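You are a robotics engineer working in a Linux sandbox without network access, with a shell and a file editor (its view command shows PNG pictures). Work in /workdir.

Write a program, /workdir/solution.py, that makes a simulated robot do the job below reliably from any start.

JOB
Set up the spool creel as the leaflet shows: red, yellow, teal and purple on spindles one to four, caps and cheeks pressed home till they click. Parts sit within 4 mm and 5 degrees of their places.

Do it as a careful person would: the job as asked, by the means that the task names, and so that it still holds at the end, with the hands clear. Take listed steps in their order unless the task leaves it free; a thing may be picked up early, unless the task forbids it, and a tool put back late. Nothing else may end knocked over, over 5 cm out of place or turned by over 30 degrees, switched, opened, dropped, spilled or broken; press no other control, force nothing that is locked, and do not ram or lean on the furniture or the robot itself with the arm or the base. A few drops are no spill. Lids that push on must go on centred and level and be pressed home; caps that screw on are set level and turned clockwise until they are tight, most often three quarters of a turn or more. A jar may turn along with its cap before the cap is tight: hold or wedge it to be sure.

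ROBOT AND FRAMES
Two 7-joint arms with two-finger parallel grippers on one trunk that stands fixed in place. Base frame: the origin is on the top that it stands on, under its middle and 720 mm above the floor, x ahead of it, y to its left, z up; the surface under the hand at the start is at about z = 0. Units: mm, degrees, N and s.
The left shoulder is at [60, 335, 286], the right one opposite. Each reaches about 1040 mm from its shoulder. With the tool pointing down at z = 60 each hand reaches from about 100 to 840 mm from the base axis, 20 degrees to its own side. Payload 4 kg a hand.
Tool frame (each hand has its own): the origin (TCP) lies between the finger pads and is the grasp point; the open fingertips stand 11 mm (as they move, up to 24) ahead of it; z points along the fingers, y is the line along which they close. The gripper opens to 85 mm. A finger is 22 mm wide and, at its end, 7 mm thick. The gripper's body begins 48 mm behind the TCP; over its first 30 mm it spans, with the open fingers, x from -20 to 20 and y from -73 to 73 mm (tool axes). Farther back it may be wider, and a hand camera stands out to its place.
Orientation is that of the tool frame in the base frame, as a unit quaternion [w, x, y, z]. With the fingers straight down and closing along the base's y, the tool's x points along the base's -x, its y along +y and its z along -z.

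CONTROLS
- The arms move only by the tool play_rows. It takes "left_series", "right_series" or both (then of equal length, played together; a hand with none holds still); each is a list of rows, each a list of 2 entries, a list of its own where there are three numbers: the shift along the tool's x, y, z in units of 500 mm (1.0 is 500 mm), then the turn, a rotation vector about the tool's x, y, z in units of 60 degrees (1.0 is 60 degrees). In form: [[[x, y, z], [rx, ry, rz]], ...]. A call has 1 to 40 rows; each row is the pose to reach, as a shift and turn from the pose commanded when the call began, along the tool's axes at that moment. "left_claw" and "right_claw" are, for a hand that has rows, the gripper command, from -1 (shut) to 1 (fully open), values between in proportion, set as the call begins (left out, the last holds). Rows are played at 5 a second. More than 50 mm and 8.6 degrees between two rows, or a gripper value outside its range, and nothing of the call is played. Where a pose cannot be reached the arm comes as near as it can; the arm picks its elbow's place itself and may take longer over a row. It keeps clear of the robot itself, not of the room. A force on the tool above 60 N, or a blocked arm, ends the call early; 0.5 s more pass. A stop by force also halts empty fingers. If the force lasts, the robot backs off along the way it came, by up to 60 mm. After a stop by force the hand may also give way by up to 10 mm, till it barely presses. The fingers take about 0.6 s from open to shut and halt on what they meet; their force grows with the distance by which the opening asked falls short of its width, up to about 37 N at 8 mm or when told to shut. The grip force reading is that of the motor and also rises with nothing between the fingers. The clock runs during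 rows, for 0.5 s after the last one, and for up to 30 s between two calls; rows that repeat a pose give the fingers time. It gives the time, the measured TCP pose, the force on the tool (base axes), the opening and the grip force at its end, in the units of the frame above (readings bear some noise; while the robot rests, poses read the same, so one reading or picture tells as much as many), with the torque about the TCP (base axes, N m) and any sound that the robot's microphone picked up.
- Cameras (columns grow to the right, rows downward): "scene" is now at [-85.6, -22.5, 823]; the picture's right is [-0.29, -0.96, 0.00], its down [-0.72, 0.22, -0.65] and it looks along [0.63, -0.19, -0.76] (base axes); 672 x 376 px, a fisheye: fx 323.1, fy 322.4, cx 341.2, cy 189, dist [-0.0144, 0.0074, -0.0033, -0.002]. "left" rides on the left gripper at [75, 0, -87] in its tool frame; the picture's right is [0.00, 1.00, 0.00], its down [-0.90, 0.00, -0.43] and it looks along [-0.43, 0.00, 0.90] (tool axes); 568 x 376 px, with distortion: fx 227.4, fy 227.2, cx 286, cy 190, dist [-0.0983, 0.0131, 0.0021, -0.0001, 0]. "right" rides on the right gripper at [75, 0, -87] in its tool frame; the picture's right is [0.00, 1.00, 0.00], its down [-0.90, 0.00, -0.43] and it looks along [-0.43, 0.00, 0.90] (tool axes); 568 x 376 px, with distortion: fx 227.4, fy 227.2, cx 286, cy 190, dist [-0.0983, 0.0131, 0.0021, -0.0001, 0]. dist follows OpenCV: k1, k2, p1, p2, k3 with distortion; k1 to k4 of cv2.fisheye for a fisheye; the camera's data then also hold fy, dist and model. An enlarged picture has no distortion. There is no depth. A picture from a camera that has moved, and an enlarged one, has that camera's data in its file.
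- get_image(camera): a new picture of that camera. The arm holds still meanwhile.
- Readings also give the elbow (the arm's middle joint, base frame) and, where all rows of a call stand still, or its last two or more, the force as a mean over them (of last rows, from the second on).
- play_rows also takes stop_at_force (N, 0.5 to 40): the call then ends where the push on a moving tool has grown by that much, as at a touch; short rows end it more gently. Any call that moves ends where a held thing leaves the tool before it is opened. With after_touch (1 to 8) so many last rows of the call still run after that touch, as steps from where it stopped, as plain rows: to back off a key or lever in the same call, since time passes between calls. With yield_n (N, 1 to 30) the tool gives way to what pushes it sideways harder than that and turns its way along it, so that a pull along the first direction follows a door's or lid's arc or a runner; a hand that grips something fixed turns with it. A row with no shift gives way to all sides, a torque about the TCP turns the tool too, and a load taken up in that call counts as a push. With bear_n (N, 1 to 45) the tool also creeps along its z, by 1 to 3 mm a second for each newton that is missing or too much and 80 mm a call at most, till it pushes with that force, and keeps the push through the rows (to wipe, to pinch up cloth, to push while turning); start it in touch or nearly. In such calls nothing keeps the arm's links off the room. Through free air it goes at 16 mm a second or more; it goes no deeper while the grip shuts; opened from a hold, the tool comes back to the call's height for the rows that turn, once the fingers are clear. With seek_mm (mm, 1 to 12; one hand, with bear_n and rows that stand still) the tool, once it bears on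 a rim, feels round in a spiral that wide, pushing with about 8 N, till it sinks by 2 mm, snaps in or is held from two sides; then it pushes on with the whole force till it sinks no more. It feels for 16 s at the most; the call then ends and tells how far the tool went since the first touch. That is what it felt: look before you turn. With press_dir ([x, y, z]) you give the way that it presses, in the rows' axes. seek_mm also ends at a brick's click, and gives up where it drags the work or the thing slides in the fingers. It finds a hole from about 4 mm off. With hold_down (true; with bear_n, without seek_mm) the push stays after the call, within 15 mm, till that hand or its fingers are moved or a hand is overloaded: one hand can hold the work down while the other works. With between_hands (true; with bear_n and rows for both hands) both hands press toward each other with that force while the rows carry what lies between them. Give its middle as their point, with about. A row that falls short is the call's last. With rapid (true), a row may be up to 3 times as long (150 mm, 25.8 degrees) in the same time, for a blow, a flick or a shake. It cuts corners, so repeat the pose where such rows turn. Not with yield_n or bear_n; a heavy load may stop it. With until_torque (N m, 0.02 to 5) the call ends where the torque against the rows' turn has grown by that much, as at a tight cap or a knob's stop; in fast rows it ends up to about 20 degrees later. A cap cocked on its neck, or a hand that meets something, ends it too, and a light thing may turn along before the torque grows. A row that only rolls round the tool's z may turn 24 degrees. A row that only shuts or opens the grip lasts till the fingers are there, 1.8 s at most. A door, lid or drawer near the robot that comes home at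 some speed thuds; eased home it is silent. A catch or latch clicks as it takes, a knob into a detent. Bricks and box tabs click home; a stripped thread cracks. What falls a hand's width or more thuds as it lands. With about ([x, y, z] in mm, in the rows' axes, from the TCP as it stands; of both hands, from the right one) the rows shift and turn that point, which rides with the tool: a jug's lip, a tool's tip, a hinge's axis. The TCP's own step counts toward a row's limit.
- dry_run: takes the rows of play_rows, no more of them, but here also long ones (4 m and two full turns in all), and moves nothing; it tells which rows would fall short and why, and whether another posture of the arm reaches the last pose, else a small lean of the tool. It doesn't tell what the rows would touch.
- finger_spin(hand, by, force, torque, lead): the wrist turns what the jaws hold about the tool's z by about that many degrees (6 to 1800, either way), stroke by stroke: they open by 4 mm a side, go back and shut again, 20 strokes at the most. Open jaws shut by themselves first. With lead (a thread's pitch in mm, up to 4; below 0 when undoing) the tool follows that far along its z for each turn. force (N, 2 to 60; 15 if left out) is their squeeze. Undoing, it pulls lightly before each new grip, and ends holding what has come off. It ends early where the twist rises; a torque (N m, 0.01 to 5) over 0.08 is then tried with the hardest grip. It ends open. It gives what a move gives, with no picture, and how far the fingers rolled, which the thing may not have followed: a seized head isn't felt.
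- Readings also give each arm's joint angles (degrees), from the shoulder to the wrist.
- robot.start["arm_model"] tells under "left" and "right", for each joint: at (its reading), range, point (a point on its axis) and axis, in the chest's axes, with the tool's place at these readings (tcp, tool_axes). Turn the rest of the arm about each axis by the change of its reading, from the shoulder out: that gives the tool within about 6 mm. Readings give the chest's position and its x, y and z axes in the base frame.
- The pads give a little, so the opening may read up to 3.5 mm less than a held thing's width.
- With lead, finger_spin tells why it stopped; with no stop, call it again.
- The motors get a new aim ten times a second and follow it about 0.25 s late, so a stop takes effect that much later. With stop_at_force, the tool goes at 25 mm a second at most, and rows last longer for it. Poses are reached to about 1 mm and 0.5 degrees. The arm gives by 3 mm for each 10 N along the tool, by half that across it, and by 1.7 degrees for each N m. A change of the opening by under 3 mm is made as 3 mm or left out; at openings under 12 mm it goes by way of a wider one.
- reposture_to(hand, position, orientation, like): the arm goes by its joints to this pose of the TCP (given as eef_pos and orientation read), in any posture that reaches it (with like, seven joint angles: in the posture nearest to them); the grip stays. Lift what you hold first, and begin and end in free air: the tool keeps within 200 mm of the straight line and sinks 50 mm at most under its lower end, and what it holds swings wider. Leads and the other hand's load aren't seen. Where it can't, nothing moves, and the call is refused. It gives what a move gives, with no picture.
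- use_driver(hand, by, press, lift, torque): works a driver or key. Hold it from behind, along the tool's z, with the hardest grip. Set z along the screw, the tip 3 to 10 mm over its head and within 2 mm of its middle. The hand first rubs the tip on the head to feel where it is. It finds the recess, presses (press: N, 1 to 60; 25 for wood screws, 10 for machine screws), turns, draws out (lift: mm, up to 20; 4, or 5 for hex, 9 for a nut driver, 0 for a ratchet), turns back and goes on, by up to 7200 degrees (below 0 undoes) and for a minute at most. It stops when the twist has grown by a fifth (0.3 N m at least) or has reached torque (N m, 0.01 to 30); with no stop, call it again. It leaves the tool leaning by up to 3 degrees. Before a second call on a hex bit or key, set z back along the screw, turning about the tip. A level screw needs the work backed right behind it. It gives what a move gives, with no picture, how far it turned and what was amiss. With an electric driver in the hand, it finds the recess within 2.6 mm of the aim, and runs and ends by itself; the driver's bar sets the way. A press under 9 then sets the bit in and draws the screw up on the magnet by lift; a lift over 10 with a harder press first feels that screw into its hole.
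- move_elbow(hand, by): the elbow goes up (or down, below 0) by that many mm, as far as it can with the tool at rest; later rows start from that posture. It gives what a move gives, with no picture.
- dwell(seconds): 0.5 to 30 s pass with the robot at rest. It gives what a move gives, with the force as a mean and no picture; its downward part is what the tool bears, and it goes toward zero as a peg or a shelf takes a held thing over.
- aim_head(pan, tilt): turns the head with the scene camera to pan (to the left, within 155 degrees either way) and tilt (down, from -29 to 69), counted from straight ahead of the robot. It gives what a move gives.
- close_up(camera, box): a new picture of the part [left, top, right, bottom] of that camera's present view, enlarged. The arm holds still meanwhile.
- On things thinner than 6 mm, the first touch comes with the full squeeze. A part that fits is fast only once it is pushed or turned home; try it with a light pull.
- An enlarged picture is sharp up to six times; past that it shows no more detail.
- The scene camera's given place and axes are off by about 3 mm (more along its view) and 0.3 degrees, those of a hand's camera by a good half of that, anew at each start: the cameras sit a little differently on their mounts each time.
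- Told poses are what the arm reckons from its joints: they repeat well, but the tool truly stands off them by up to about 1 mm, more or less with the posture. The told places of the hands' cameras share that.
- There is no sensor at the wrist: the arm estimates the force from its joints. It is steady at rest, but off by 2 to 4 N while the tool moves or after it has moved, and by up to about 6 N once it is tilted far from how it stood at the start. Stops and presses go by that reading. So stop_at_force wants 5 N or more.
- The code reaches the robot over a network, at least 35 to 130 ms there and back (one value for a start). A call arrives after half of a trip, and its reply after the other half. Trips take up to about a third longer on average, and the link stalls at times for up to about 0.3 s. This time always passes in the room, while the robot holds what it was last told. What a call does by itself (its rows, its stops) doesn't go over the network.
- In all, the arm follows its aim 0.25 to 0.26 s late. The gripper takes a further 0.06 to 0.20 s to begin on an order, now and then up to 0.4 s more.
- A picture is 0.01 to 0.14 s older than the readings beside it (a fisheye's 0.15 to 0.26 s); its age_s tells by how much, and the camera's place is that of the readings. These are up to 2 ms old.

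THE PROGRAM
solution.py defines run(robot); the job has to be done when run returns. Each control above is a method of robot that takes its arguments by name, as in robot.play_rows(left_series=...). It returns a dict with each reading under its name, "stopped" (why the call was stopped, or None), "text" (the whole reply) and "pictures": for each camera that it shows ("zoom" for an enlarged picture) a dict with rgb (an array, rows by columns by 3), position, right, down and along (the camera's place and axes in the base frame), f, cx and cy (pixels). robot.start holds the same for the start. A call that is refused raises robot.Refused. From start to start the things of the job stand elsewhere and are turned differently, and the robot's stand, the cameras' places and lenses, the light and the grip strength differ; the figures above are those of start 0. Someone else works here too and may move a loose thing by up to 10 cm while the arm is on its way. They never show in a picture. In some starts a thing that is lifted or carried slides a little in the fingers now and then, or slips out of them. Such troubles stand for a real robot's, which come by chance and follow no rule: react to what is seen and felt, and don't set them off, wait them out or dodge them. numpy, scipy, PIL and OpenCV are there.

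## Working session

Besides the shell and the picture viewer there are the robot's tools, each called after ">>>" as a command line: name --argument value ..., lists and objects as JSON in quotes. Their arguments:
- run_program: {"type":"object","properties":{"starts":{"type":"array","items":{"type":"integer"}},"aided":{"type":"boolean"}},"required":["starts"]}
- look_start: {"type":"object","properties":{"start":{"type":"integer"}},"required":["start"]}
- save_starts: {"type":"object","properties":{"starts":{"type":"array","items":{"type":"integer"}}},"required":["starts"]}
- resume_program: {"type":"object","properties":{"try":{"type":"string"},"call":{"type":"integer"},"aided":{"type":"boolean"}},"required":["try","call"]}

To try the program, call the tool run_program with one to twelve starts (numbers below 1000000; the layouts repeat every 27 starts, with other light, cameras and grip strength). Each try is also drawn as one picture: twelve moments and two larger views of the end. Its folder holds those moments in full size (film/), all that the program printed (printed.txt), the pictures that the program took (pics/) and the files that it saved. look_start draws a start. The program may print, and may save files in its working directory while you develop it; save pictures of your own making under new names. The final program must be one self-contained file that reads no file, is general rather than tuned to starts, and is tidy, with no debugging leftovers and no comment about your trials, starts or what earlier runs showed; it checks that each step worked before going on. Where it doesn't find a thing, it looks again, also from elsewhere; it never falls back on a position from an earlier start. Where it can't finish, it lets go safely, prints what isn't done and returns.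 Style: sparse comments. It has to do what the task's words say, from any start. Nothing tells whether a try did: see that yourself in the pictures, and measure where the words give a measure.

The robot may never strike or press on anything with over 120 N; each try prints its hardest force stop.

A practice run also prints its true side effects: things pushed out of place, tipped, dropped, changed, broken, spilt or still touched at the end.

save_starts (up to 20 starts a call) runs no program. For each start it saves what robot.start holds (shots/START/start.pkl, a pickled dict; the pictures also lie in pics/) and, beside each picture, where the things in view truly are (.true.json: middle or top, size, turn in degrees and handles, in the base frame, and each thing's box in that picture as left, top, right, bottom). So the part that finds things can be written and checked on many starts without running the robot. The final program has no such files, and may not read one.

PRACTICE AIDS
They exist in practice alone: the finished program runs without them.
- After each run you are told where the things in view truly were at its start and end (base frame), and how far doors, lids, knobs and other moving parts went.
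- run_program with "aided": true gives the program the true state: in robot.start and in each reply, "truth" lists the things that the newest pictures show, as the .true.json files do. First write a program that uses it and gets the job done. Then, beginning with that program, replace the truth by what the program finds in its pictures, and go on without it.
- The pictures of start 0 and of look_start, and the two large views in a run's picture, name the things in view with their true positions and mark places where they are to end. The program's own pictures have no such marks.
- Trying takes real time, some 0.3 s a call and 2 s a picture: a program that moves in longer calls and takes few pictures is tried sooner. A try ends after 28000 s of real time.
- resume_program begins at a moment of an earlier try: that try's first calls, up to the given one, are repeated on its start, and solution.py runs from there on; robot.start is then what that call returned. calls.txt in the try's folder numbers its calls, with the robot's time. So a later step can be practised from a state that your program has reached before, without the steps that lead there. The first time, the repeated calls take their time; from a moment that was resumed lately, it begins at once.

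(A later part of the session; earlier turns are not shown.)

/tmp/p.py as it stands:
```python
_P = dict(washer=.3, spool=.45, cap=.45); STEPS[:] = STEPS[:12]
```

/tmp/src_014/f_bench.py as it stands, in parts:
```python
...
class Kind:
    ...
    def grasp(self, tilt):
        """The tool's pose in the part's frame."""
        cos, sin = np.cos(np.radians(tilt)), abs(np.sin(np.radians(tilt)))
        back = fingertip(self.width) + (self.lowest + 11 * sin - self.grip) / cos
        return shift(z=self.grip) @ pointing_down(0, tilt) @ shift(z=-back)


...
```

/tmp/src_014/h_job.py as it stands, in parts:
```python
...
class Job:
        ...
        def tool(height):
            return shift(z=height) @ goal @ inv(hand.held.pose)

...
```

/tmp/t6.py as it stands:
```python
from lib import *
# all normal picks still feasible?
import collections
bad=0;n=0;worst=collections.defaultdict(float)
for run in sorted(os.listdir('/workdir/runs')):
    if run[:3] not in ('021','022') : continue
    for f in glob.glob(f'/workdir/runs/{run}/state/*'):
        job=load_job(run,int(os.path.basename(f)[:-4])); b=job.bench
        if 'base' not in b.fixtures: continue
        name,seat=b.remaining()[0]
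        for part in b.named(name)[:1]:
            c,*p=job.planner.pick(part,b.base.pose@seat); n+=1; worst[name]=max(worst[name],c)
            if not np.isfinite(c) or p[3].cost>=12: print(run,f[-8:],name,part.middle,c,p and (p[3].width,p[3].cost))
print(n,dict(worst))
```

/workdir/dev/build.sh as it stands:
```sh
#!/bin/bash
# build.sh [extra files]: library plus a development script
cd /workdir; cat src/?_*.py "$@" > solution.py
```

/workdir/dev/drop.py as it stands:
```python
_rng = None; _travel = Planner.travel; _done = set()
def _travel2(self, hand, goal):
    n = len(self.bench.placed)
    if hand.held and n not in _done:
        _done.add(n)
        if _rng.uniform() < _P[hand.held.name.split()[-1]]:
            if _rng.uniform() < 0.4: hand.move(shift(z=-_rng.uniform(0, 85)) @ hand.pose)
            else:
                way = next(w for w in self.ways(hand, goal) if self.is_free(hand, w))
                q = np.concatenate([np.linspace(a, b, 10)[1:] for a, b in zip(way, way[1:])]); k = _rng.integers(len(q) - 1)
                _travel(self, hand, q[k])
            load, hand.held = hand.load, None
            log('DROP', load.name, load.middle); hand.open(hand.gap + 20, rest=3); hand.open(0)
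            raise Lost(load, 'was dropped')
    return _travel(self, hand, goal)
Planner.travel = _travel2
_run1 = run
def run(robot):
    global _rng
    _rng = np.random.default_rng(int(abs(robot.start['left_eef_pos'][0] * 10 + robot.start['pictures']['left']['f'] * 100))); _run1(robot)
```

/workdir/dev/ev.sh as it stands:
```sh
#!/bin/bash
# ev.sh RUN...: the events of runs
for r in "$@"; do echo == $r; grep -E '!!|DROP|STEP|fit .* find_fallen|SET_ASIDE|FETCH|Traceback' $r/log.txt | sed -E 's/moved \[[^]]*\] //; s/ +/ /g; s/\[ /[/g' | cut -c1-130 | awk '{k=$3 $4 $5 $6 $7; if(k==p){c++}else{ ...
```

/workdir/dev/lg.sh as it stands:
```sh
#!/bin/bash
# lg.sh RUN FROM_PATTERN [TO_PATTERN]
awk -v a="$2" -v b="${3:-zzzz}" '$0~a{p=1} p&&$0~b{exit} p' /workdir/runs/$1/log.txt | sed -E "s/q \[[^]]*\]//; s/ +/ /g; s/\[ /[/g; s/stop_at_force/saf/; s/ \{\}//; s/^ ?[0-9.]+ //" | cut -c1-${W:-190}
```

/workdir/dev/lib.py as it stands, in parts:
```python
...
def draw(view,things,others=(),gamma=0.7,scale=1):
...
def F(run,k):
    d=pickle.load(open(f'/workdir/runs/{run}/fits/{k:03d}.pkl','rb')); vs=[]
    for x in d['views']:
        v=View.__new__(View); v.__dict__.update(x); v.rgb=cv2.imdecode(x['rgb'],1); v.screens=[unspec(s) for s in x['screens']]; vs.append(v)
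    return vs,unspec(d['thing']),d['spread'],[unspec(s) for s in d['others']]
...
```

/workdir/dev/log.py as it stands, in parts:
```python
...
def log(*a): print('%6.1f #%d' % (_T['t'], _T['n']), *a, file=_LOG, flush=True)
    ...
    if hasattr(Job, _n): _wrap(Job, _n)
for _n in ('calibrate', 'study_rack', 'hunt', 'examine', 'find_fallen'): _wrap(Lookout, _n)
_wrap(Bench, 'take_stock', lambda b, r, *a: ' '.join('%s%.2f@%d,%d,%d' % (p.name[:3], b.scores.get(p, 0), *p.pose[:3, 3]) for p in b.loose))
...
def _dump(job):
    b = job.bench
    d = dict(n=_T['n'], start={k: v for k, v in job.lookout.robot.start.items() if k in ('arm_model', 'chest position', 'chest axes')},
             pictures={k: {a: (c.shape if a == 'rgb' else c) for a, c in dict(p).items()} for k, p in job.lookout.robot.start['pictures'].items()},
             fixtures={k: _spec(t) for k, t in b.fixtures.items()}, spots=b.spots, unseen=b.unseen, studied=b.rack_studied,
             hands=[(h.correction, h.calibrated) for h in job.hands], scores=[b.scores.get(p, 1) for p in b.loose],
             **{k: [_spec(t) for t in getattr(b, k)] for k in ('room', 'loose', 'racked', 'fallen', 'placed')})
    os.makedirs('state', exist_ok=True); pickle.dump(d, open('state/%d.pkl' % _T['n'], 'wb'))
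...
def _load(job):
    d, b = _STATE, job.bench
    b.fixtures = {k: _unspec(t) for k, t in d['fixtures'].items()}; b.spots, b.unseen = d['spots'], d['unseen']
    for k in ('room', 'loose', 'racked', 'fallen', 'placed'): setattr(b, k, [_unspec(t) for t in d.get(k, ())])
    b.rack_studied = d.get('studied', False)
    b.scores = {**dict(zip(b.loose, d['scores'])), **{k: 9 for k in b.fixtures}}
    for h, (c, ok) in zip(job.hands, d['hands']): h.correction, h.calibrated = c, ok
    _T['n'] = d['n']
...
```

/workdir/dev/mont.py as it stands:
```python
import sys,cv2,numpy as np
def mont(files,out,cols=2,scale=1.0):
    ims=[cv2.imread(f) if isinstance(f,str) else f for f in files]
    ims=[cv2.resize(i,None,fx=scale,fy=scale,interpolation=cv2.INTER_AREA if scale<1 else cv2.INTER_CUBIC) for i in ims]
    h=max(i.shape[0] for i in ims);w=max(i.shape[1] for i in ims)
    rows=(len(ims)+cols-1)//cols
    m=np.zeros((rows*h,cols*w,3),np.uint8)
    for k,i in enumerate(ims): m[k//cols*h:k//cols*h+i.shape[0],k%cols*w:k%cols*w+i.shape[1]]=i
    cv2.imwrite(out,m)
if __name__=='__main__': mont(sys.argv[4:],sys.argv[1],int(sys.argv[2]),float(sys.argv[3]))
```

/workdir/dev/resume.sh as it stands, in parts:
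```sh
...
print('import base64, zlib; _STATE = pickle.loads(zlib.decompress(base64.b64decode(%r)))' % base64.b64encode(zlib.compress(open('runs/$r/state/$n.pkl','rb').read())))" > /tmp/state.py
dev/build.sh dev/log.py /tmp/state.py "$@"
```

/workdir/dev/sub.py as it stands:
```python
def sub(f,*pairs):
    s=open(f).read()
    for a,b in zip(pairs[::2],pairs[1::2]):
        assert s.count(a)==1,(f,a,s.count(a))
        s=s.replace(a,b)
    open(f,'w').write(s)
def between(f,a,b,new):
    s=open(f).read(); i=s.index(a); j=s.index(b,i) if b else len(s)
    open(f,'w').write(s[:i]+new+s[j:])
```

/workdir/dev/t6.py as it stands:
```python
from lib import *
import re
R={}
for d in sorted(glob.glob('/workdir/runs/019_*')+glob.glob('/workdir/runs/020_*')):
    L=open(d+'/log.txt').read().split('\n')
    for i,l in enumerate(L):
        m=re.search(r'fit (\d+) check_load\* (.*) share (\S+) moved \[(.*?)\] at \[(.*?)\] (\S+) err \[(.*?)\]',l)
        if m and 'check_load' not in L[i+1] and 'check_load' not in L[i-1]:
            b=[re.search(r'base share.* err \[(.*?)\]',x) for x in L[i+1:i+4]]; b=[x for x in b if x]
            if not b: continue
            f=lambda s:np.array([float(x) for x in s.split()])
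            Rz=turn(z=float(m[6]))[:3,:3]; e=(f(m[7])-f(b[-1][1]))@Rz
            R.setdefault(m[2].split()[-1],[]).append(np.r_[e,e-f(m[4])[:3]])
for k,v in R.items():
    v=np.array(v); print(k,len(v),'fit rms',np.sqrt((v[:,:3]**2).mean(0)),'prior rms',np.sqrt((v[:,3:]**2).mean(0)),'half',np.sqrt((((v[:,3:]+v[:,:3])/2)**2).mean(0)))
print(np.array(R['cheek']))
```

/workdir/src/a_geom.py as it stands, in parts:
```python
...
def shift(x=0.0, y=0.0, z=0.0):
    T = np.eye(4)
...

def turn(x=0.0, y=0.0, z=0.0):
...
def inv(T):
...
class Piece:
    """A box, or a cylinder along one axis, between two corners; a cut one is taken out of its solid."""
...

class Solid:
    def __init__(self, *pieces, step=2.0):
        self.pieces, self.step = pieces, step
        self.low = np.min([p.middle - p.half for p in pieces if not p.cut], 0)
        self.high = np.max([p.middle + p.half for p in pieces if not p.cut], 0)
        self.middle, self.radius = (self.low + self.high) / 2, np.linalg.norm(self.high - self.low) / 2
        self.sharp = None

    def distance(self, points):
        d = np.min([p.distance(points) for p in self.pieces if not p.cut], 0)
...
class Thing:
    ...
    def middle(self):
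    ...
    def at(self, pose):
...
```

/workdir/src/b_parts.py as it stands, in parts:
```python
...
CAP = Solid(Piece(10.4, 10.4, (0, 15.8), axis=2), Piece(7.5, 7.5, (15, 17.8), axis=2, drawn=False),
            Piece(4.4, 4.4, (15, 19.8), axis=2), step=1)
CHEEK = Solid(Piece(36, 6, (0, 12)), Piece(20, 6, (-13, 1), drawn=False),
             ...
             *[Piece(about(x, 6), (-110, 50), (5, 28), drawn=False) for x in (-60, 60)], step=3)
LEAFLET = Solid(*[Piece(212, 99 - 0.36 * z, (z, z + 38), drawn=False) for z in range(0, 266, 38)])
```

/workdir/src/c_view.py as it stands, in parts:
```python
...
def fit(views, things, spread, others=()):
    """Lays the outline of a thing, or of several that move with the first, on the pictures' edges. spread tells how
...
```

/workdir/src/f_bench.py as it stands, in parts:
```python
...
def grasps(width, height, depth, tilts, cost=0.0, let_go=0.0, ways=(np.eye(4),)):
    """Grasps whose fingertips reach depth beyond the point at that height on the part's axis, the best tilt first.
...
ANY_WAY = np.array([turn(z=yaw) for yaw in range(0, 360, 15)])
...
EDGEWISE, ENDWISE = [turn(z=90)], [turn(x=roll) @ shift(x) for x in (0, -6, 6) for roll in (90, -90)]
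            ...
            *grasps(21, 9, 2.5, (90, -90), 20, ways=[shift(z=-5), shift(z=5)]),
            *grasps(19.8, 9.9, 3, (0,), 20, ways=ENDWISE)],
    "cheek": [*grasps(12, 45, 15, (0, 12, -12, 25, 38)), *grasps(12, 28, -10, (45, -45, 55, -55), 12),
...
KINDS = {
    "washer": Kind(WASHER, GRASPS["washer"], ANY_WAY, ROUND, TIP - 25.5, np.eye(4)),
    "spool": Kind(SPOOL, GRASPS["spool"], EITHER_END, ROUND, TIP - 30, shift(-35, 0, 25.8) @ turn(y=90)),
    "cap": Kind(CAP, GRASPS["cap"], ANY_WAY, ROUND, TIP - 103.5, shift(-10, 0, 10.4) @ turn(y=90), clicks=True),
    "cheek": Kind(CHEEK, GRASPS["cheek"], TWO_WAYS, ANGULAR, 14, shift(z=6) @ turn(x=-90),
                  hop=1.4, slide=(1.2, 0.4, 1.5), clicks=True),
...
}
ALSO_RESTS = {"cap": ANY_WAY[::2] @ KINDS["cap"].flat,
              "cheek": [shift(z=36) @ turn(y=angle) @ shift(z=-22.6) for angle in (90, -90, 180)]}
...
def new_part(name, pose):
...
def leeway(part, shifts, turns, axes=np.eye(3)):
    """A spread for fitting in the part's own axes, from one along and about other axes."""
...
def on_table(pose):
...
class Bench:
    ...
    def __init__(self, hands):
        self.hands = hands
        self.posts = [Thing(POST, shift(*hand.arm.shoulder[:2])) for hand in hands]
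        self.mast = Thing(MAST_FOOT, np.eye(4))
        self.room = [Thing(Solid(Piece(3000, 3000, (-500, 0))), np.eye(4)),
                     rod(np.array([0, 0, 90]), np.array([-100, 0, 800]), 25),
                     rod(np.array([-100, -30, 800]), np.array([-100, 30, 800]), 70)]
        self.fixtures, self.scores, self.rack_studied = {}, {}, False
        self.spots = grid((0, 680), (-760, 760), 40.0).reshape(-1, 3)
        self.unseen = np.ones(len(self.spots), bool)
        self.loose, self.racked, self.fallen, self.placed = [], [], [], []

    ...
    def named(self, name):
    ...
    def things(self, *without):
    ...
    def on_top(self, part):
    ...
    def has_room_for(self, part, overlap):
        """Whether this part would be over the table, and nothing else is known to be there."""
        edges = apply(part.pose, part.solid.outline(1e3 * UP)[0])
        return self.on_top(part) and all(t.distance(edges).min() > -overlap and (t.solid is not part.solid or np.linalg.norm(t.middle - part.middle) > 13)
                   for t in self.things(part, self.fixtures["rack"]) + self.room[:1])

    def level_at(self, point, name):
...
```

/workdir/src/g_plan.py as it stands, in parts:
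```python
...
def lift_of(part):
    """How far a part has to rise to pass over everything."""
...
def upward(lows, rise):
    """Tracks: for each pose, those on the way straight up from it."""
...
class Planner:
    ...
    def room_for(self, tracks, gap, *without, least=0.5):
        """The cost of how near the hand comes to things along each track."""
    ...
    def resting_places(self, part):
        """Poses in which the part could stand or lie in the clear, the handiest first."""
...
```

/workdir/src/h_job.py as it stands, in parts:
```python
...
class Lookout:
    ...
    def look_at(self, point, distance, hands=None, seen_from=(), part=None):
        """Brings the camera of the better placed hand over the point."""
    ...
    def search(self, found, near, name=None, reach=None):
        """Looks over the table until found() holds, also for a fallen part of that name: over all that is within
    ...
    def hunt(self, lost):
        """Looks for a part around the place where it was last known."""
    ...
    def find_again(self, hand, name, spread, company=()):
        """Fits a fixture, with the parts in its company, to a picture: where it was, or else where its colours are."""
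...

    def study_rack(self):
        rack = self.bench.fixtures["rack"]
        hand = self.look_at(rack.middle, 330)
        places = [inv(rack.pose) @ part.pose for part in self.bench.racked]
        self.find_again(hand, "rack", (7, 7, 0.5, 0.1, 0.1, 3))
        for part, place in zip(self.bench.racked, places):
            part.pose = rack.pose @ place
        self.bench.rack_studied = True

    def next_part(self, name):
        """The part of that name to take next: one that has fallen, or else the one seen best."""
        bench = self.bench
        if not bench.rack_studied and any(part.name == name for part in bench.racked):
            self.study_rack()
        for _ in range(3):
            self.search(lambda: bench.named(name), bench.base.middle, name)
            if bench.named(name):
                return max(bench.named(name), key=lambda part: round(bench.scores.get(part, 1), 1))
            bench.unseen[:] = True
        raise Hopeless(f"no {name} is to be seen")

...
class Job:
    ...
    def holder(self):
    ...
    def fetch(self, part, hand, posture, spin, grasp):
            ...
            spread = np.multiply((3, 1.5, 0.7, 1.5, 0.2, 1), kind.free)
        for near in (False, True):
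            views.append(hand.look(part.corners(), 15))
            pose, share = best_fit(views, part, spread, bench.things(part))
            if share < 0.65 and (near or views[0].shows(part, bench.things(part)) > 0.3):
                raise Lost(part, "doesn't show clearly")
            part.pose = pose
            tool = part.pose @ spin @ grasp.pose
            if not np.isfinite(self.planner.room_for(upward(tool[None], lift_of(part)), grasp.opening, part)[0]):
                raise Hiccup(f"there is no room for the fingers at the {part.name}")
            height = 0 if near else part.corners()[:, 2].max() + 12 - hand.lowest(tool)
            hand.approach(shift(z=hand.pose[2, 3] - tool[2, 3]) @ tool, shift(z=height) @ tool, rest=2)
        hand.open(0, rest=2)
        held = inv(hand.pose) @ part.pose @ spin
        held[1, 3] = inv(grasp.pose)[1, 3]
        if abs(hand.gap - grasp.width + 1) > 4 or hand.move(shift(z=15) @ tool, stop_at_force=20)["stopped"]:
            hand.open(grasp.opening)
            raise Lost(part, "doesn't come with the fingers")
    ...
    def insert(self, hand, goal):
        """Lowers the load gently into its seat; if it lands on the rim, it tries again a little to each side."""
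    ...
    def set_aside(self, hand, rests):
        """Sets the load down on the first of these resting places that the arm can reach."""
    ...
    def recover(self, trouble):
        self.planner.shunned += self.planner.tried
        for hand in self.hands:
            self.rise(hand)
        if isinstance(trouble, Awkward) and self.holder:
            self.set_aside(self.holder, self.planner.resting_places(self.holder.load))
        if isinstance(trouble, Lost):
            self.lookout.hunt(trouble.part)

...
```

```bash
cd /workdir && dev/py dev/mont.py pics/m.png 2 1 runs/027_start30/fits/188.jpg runs/027_start30/fits/189.jpg runs/027_start30/fits/191.jpg runs/027_start30/fits/198.jpg; ls runs/027_start30/pics | sed -n 1,5p; ls runs/027_start30/pics | grep -E '^4[2-5]'
```

```text
000_left.json
000_left.png
000_right.json
000_right.png
000_scene.json
421_zoom.json
421_zoom.png
422_zoom.json
422_zoom.png
424_zoom.json
424_zoom.png
435_zoom.json
435_zoom.png
438_zoom.json
438_zoom.png
441_zoom.json
441_zoom.png
443_zoom.json
443_zoom.png
452_zoom.json
452_zoom.png
453_zoom.json
453_zoom.png
454_zoom.json
454_zoom.png
455_zoom.json
455_zoom.png
```

View /workdir/pics/m.png

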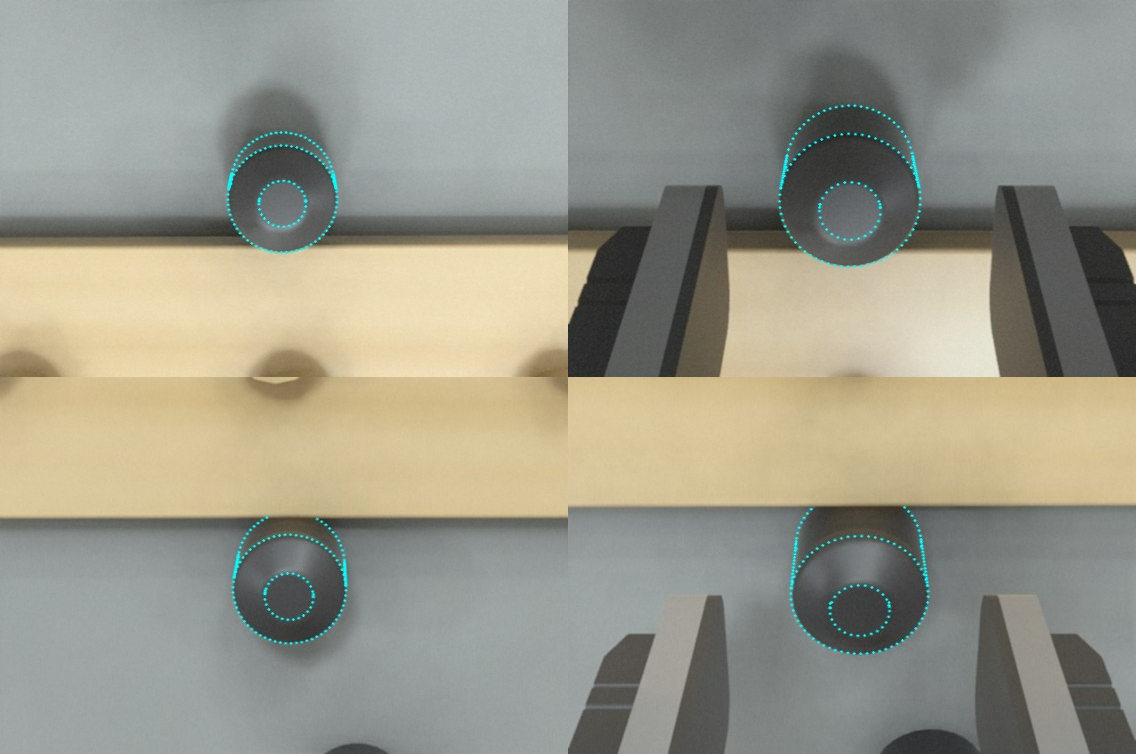

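```bash
cd /workdir && cat > /tmp/e.py <<'E'
import sys; sys.path.insert(0,'dev')
from sub import *
sub('src/a_geom.py',
'''class Solid:
''','''class Tent(Piece):
    """A box whose sides along y lean in and meet at its top."""

    def distance(self, points):
        folded = np.array(points, float)
        rise = (folded[..., 2] - self.middle[2]) / self.half[2] + 1
        folded[..., 1] = np.abs(folded[..., 1]) + rise / 2 * self.half[1]
        return super().distance(folded)


class Solid:
''')
sub('src/b_parts.py',
'LEAFLET = Solid(*[Piece(212, 99 - 0.36 * z, (z, z + 38), drawn=False) for z in range(0, 266, 38)])',
'LEAFLET = Solid(Tent(212, 100, (0, 278), drawn=False))',
'''            Piece(4.4, 4.4, (15, 19.8), axis=2), step=1)''',
'''            Piece(4.4, 4.4, (15, 19.8), axis=2), Piece(4.2, 4.2, (0, 12), axis=2, cut=True), step=1)''')
sub('src/f_bench.py',
'''            *grasps(19.8, 9.9, 3, (0,), 20, ways=ENDWISE)],''',
'''            *grasps(19.8, 9.9, 3, (0,), 20, ways=ENDWISE), *grasps(21, 7, 2.5, (135, -135, 125, -125), 20),
            *grasps(24, 9, 3, (0,), 50, ways=[turn(x=roll) for roll in (45, -45, 135, -135)])],''',
'shift(-35, 0, 25.8) @ turn(y=90)','shift(-35, 0, 24.6) @ turn(y=90)',
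'''ALSO_RESTS = {"cap": ANY_WAY[::2] @ KINDS["cap"].flat,''',
'''ALSO_RESTS = {"cap": [*ANY_WAY[::2] @ KINDS["cap"].flat, shift(z=19.8) @ turn(x=180)],''',
'self.fixtures, self.scores, self.rack_studied = {}, {}, False','self.fixtures, self.scores, self.studied = {}, {}, set()',
'''        return self.on_top(part) and all(t.distance(edges).min() > -overlap and (t.solid is not part.solid or np.linalg.norm(t.middle - part.middle) > 13)
                   for t in self.things(part, self.fixtures["rack"]) + self.room[:1])
''','''        others = self.things(part, self.fixtures["rack"], self.fixtures["leaflet"]) + self.room[:1]
        known = any(t.solid is part.solid and np.linalg.norm(t.middle - part.middle) < 13 for t in others)
        return self.on_top(part) and not known and all(t.distance(edges).min() > -overlap for t in others)
''')
between('src/h_job.py','    def study_rack(self):','        for _ in range(3):\n            self.search(lambda: bench.named(name)','''    def study(self, name):
        """Measures the board or the rack from near by; what is in the rack goes with it."""
        bench, fixture = self.bench, self.bench.fixtures[name]
        hand, before = self.look_at(fixture.middle, 330), fixture.pose
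        bench.studied.add(name)
        self.find_again(hand, name, (7, 7, 0.5, 0.1, 0.1, 3))
        for part in bench.racked if name == "rack" else ():
            part.pose = fixture.pose @ inv(before) @ part.pose

    def next_part(self, name):
        """The part of that name to take next: one that has fallen, or else the one seen best."""
        bench = self.bench
        store = "rack" if any(part.name == name for part in bench.racked) else "board"
        if store not in bench.studied:
            self.study(store)
''')
sub('src/h_job.py',
'''            if not np.isfinite(self.planner.room_for(upward(tool[None], lift_of(part)), grasp.opening, part)[0]):
''','''            track = upward(tool[None], lift_of(part))
            if not np.isfinite(self.planner.room_for(track, grasp.opening, part, least=-0.7)[0]):
''',
'''            self.set_aside(self.holder, self.planner.resting_places(self.holder.load))
        if isinstance''','''            self.lookout.hunt(self.set_aside(self.holder, self.planner.resting_places(self.holder.load)))
        if isinstance''')
sub('dev/log.py','studied=b.rack_studied','studied=b.studied',"b.rack_studied = d.get('studied', False)","b.studied = d['studied'] if isinstance(d.get('studied'), set) else {'board'}","'study_rack'","'study'")
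E
python3 /tmp/e.py && cat dev/lib.py dev/py && ls runs/027_start30/state runs/027_start29/state runs/027_start38/state; N=14 dev/ev.sh runs/027_start30 | tail -3; grep -n 'DROP' runs/027_start{29,30,38}/log.txt
```

```text
import glob,pickle,os,sys,json,time
import numpy as np
np.set_printoptions(precision=2,suppress=True,linewidth=170)
for _f in sorted(glob.glob('/workdir/src/?_*.py')): exec(compile(open(_f).read(),_f,'exec'))
from mont import mont
def P(n,d): return pickle.load(open(f'/workdir/runs/{d}/{n}.pkl','rb'))
def draw(view,things,others=(),gamma=0.7,scale=1):
    im=(255*(view.rgb[...,::-1]/255.)**gamma).astype('u1').copy()
    im=cv2.resize(im,None,fx=scale,fy=scale,interpolation=cv2.INTER_CUBIC)
    for t in things:
        Pp,tn,out=t.solid.outline(apply(inv(t.pose),view.eye))
        seen=view.sees(apply(t.pose,Pp+.35*out),[*things,*others])
        for u in view.project(apply(t.pose,Pp[seen])):
            u=(u+.5)*scale-.5
            cv2.circle(im,(int(round(u[0]*16)),int(round(u[1]*16))),14,(255,255,0),-1,cv2.LINE_AA,4)
    return im
def show(T): return np.r_[T[:3,3],rotvec(T)]
def V(n,d):
    v=View.__new__(View); v.__dict__.update(P(n,d))
    if d=='008_start0': v.centre=v.centre-.5
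    if hasattr(v,'tool'): v.screens=[Thing(fingers(round(v.gap)),v.tool)]
    return v
def bundle(make,dims,free,groups,T0,prior=(1.5,1.5,1.5,.2,.2,.2),others=(),iters=6,first=(2,2,2,.3,.3,.7)):
    """fit dims and one pose per group of views"""
    dims=dict(dims); T0s=T0 if isinstance(T0,list) else [T0]*len(groups)
    poses=[fit(g,Thing(make(**dims),T),first,others)[0].pose for g,T in zip(groups,T0s)]
    n=len(free); prior=np.array(prior)
    for it in range(iters):
        S=make(**dims); A=np.eye(n+6*len(groups))*1e-1; b=np.zeros(len(A)); res=[]
        for gi,g in enumerate(groups):
            sl=slice(n+6*gi,n+6*gi+6); A[sl,sl]+=np.diag(prior**-2.); b[sl]-=show(inv(T0s[gi])@poses[gi])/prior**2
            for v in g:
                t=Trace(v,Thing(S,poses[gi]),others,np.array([1,1,1,0,0,0.]))
                if len(t.pixels)<4: continue
                off,w=t.nearest_edges(np.zeros(6),[1,.8,.6,.4,.3,.3,.3,.3][it]); w=w/(0.5**2+(0.15*t.scale)**2)
                Pp=t.P; own=np.argmin([np.abs(p.distance(Pp))+np.abs(np.sort(np.abs(np.abs(Pp-p.middle)-p.half),1)[:,1] if p.axis is None else 0)+(0 if p.drawn else 9) for p in S.pieces],0)
                J=np.zeros((len(Pp),len(A))); J[:,sl]=t.slope
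                for k,name in enumerate(free):
                    S2=make(**{**dims,name:dims[name]+.1})
                    m=np.array([p.middle for p in S.pieces])[own];h=np.array([p.half for p in S.pieces])[own]
                    m2=np.array([p.middle for p in S2.pieces])[own];h2=np.array([p.half for p in S2.pieces])[own]
                    J[:,k]=((v.project(apply(poses[gi],m2+(Pp-m)/h*h2))-t.pixels)*t.normals).sum(1)*10
                A+=J.T@(J*w[:,None]); b+=J.T@(off*w); res.append(np.sqrt(np.sum(w*(off/t.scale)**2)/w.sum()))
        x=np.linalg.solve(A,b)
        for k,name in enumerate(free): dims[name]+=x[k]
        poses=[T@shift(*x[n+6*i:n+6*i+3])@turn(*x[n+6*i+3:n+6*i+6]) for i,T in enumerate(poses)]
    sd=np.sqrt(np.diag(np.linalg.inv(A)))
    print({k:'%.2f+-%.2f'%(dims[k],sd[i]) for i,k in enumerate(free)},'rms',np.array(res))
    for T in poses: print('  ',show(T))
    return make(**dims),poses
def truth(s):
    out=[]
    for f in sorted(glob.glob(f'/workdir/shots/{s}/pics/*.true.json')):
        for t in json.load(open(f))['things']:
            if not any(o['name']==t['name'] and o['centre']==t['centre'] for o in out): out.append(t)
    return out
SURV=(0,1,3,7,11,12,13,14,16,17,18,19)
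def unspec(s):
    sol,pose,name=s
    if isinstance(sol,str): sol=globals()[sol]
    else: sol=Solid(*[Piece(*zip(m-h,m+h),axis=a,cut=c,drawn=d) for m,h,a,c,d in sol])
    return Thing(sol,pose,name)
def F(run,k):
    d=pickle.load(open(f'/workdir/runs/{run}/fits/{k:03d}.pkl','rb')); vs=[]
    for x in d['views']:
        v=View.__new__(View); v.__dict__.update(x); v.rgb=cv2.imdecode(x['rgb'],1); v.screens=[unspec(s) for s in x['screens']]; vs.append(v)
    return vs,unspec(d['thing']),d['spread'],[unspec(s) for s in d['others']]
def load_job(run,n):
    d=pickle.load(open(f'/workdir/runs/{run}/state/{n}.pkl','rb'))
    class R: pass
    r=R(); r.start={**d['start'],'pictures':{}}
    for s in ('left','right'):
        arm=Arm(r.start,s); T=arm.forward(PARKED[None])[0][0]
        r.start.update({s+'_eef_pos':T[:3,3],s+'_orientation':np.roll(Rotation.from_matrix(T[:3,:3]).as_quat(),1),s+'_joint angles':PARKED,s+'_finger_gap':30})
    job=Job(r); b=job.bench
    b.fixtures={k:unspec(t) for k,t in d['fixtures'].items()}; b.spots,b.unseen=d['spots'],d['unseen']
    for k in ('room','loose','racked','fallen','placed'): setattr(b,k,[unspec(t) for t in d.get(k,())])
    return job
#!/bin/bash
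cd /workdir; PYTHONPATH=dev:$PYTHONPATH python3 "$@"
runs/027_start29/state:
0.pkl
117.pkl
139.pkl
270.pkl
290.pkl
311.pkl
343.pkl
395.pkl
52.pkl
73.pkl
93.pkl

runs/027_start30/state:
0.pkl
117.pkl
141.pkl
187.pkl
209.pkl
246.pkl
336.pkl
369.pkl
424.pkl
486.pkl
73.pkl
93.pkl

runs/027_start38/state:
0.pkl
103.pkl
128.pkl
154.pkl
194.pkl
214.pkl
51.pkl
81.pkl
 484.4 #220 DROP teal spool [275.89 87.65 171.79]
 488.2 #222 !! aim Lost the teal spool was dropped
 500.8 #227 fit 79 find_fallen teal spool share 0.89 at [276.05 88.57 24.04] 0.0 err [-0.95 0.57 -0.96]
runs/027_start29/log.txt:217: 314.6 #153 DROP yellow spool [270.53  20.66 173.03]
runs/027_start29/log.txt:587: 787.4 #357 DROP cap [340.13 424.21  83.08]
runs/027_start30/log.txt:58: 114.9 #44 DROP washer [365.63 262.24 140.24]
runs/027_start30/log.txt:223: 361.8 #155 DROP red spool [205.51 237.53 171.96]
runs/027_start30/log.txt:322: 484.4 #220 DROP teal spool [275.89  87.65 171.79]
runs/027_start30/log.txt:437: 647.1 #299 DROP purple spool [449.09 233.97 173.87]
runs/027_start30/log.txt:561: 809.1 #380 DROP cap [446.33 445.74 137.67]
runs/027_start30/log.txt:803:1051.9 #498 DROP cap [409.88 274.42 171.25]
runs/027_start38/log.txt:324: 467.1 #228 DROP purple spool [412.07 116.01 173.73]
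```

```bash
cd /workdir && W=170 dev/lg.sh 027_start30 '#498 DROP' '#520' | grep -v -E 'repo|play' | head -30
```

```text
#498 DROP cap [409.88 274.42 171.25]
#500 !! aim Lost the cap was dropped
#500 RECOVER 
#500 HUNT cap
#505 FIND_FALLEN right cap 
#505 fit 211 ranked cap share 0.83 moved [0.05 -2.18 1.77 -2.06 -0. 0. ] at [361.87 296.53 10.35] -178.8 err [0.97 -5.83 0.35]
#505 fit 212 ranked cap share 0.86 moved [-0.16 -2.49 2.18 -4.61 -5.69 -0.08] at [361.46 296.85 10.56] -178.5 err [0.64 -5.95 1.54]
#505 fit 213 ranked cap share 0.88 moved [0.65 1.16 1.73 23.16 -6.06 0.12] at [361.37 297.48 9.75] -160.5 err [0.59 -5.68 0.77]
#505 fit 214 ranked cap share 0.84 moved [0.14 -8.59 3.14 -12.37 0. 0. ] at [330.12 98.02 34.26] -58.7 err [-61.55 -23.67 -78.74]
#505 fit 215 ranked cap share 0.95 moved [1.51 -4.88 0.6 -15.51 7.9 0.41] at [328.17 93.96 32.89] -55.2 err [-63.85 -28.18 -81.44]
#505 fit 216 ranked cap share 0.85 moved [-0.05 4.93 -1.96 0.46 0. 0. ] at [327.14 89.41 34.45] -30.7 err [-66.39 -34.57 -78.55]
#505 fit 217 ranked cap share 0.93 moved [-0.24 3.05 -2.09 -16.98 13.87 0.49] at [328.19 90.98 34.64] -23.5 err [-66.2 -35.92 -80.69]
#505 fit 218 ranked cap share 0.91 moved [-0.46 0.54 -1.27 -0.32 12.97 -0.43] at [330.52 99.12 34.86] 2.1 err [-64.13 -29.92 -80.37]
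#505 fit 219 ranked cap share 0.82 moved [-0.12 7.65 2.26 9.18 0. -0. ] at [329.77 96.9 34.52] 29.8 err [-64.48 -35.61 -78.48]
#505 fit 220 ranked cap share 0.91 moved [-2.6 7.41 1.55 10.04 2.96 0.14] at [330.27 97.47 37. ] 22.3 err [-64.03 -34.9 -76.51]
#511 fit 221 ranked cap share 0.84 moved [-1.62 6.25 2.64 0. -0. -0. ] at [351.06 302.35 2.58] 0.0 err [0.06 0.35 2.48]
#511 fit 222 ranked cap share 0.83 moved [-0.32 -0.01 0.7 0. -0. -0. ] at [350.74 302.34 3.28] -0.0 err [-0.26 0.34 3.18]
#511 fit 223 find_fallen cap share 0.81 moved [0.02 0.01 0. 0. -0. -0. ] at [350.76 302.35 3.28] -0.0 err [-0.24 0.35 3.18]
#511 TAKE cap 
#511 pick 0.6s (np.float64(11.9), 'right', [64.0, 51.0, -0.0, 55.0, -2.0, 63.0, 12.0], 'spin', -105, 'tilt', 12, 'w', 21)
#511 FETCH cap right 
#514 fit 224 fetch* cap share 0.92 moved [-0.48 0.38 0.19 -0. 0. -0. ] at [350.27 302.73 3.46] -0.0 err [-0.73 0.73 3.36]
#516 fit 225 fetch* cap share 0.89 moved [0.01 0.11 0.99 -0. 0. -0. ] at [350.27 302.84 4.45] -0.0 err [-0.73 0.84 4.35]
```

```bash
cd /workdir && cat > /tmp/t.py <<'E'
from lib import *
ims=[]
for run,ks in (('027_start30',(221,224,225,188,189)),):
  for k in ks:
    vs,th,sp,oth=F(run,k)
    p=on_table(th.pose) if k!=221 else shift(351,302,0)
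    out=[]
    for rest in (np.eye(4),shift(z=19.8)@turn(x=180)):
        part=new_part('cap',p@rest)
        for sh,tu in (((4,4,.7),(0,0,6)),((5,5,4),(6,6,6))):
            pose,s=fit(vs,part,leeway(part,sh,tu),oth); out.append('%.2f z%.1f'%(s,part.at(pose).middle[2]))
            if sh[2]<1 and k in(225,189): ims.append(draw(vs[-1],[part.at(pose)],oth))
    print(k,len(vs),out)
cv2.imwrite('pics/m.png',np.vstack([np.hstack(ims[:2]),np.hstack(ims[2:])]))
E
dev/py /tmp/t.py
```

```text
221 2 ['0.83 z12.5', '0.85 z13.3', '0.90 z9.7', '0.91 z9.6']
224 1 ['0.94 z10.2', '1.00 z14.5', '0.96 z10.1', '0.98 z11.1']
225 2 ['0.89 z11.8', '0.88 z15.2', '0.96 z10.6', '0.96 z11.1']
188 1 ['0.89 z10.0', '0.92 z8.7', '0.68 z9.6', '0.75 z6.0']
189 2 ['0.88 z9.6', '0.89 z9.2', '0.73 z8.5', '0.72 z5.0']
```

View /workdir/pics/m.png

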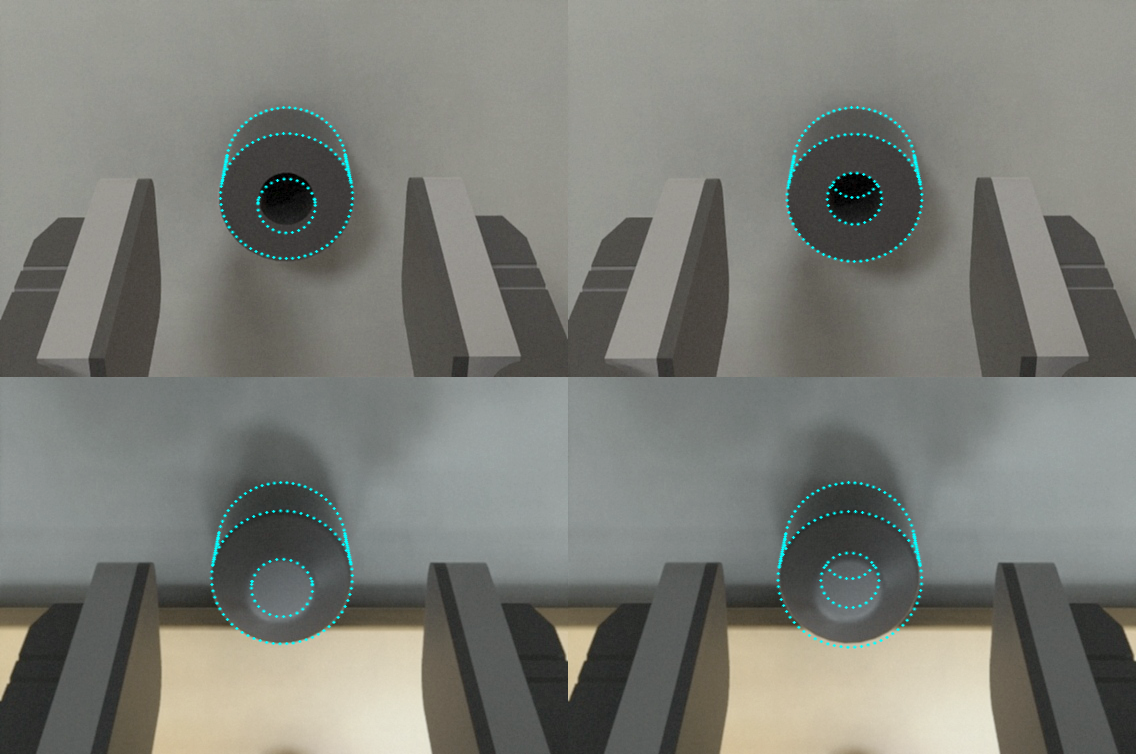

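```bash
cd /workdir && dev/py /tmp/t6.py | tail -5; echo "_P = dict(washer=.3, spool=.45, cap=.55); STEPS[:] = STEPS[:12]" > /tmp/p.py; dev/build.sh dev/log.py dev/drop.py /tmp/p.py; python3 -m py_compile solution.py; nproc
```

```text
021_start9 e/76.pkl washer [352.94 212.23  18.38] 23.138364901643218 (38, 12.0)
022_start10 e/76.pkl washer [361.88 198.72  18.49] 23.29727811334332 (38, 12.0)
022_start15 e/53.pkl washer [401.17 302.94  18.49] 24.344861197895362 (38, 12.0)
022_start9 e/80.pkl washer [299.16 212.16  18.41] 24.42365744406169 (38, 12.0)
206 {'washer': np.float64(27.21377366198644), 'cheek': np.float64(16.331226157696772), 'cap': np.float64(24.62771787960443), 'bar': np.float64(32.892545545378184), 'yellow spool': np.float64(3.8586892474031784), 'reed': np.float64(8.314892959243112), 'purple spool': np.float64(4.013095322027707), 'teal spool': np.float64(4.028412356841049), 'red spool': np.float64(3.897062103300335)}
2
```

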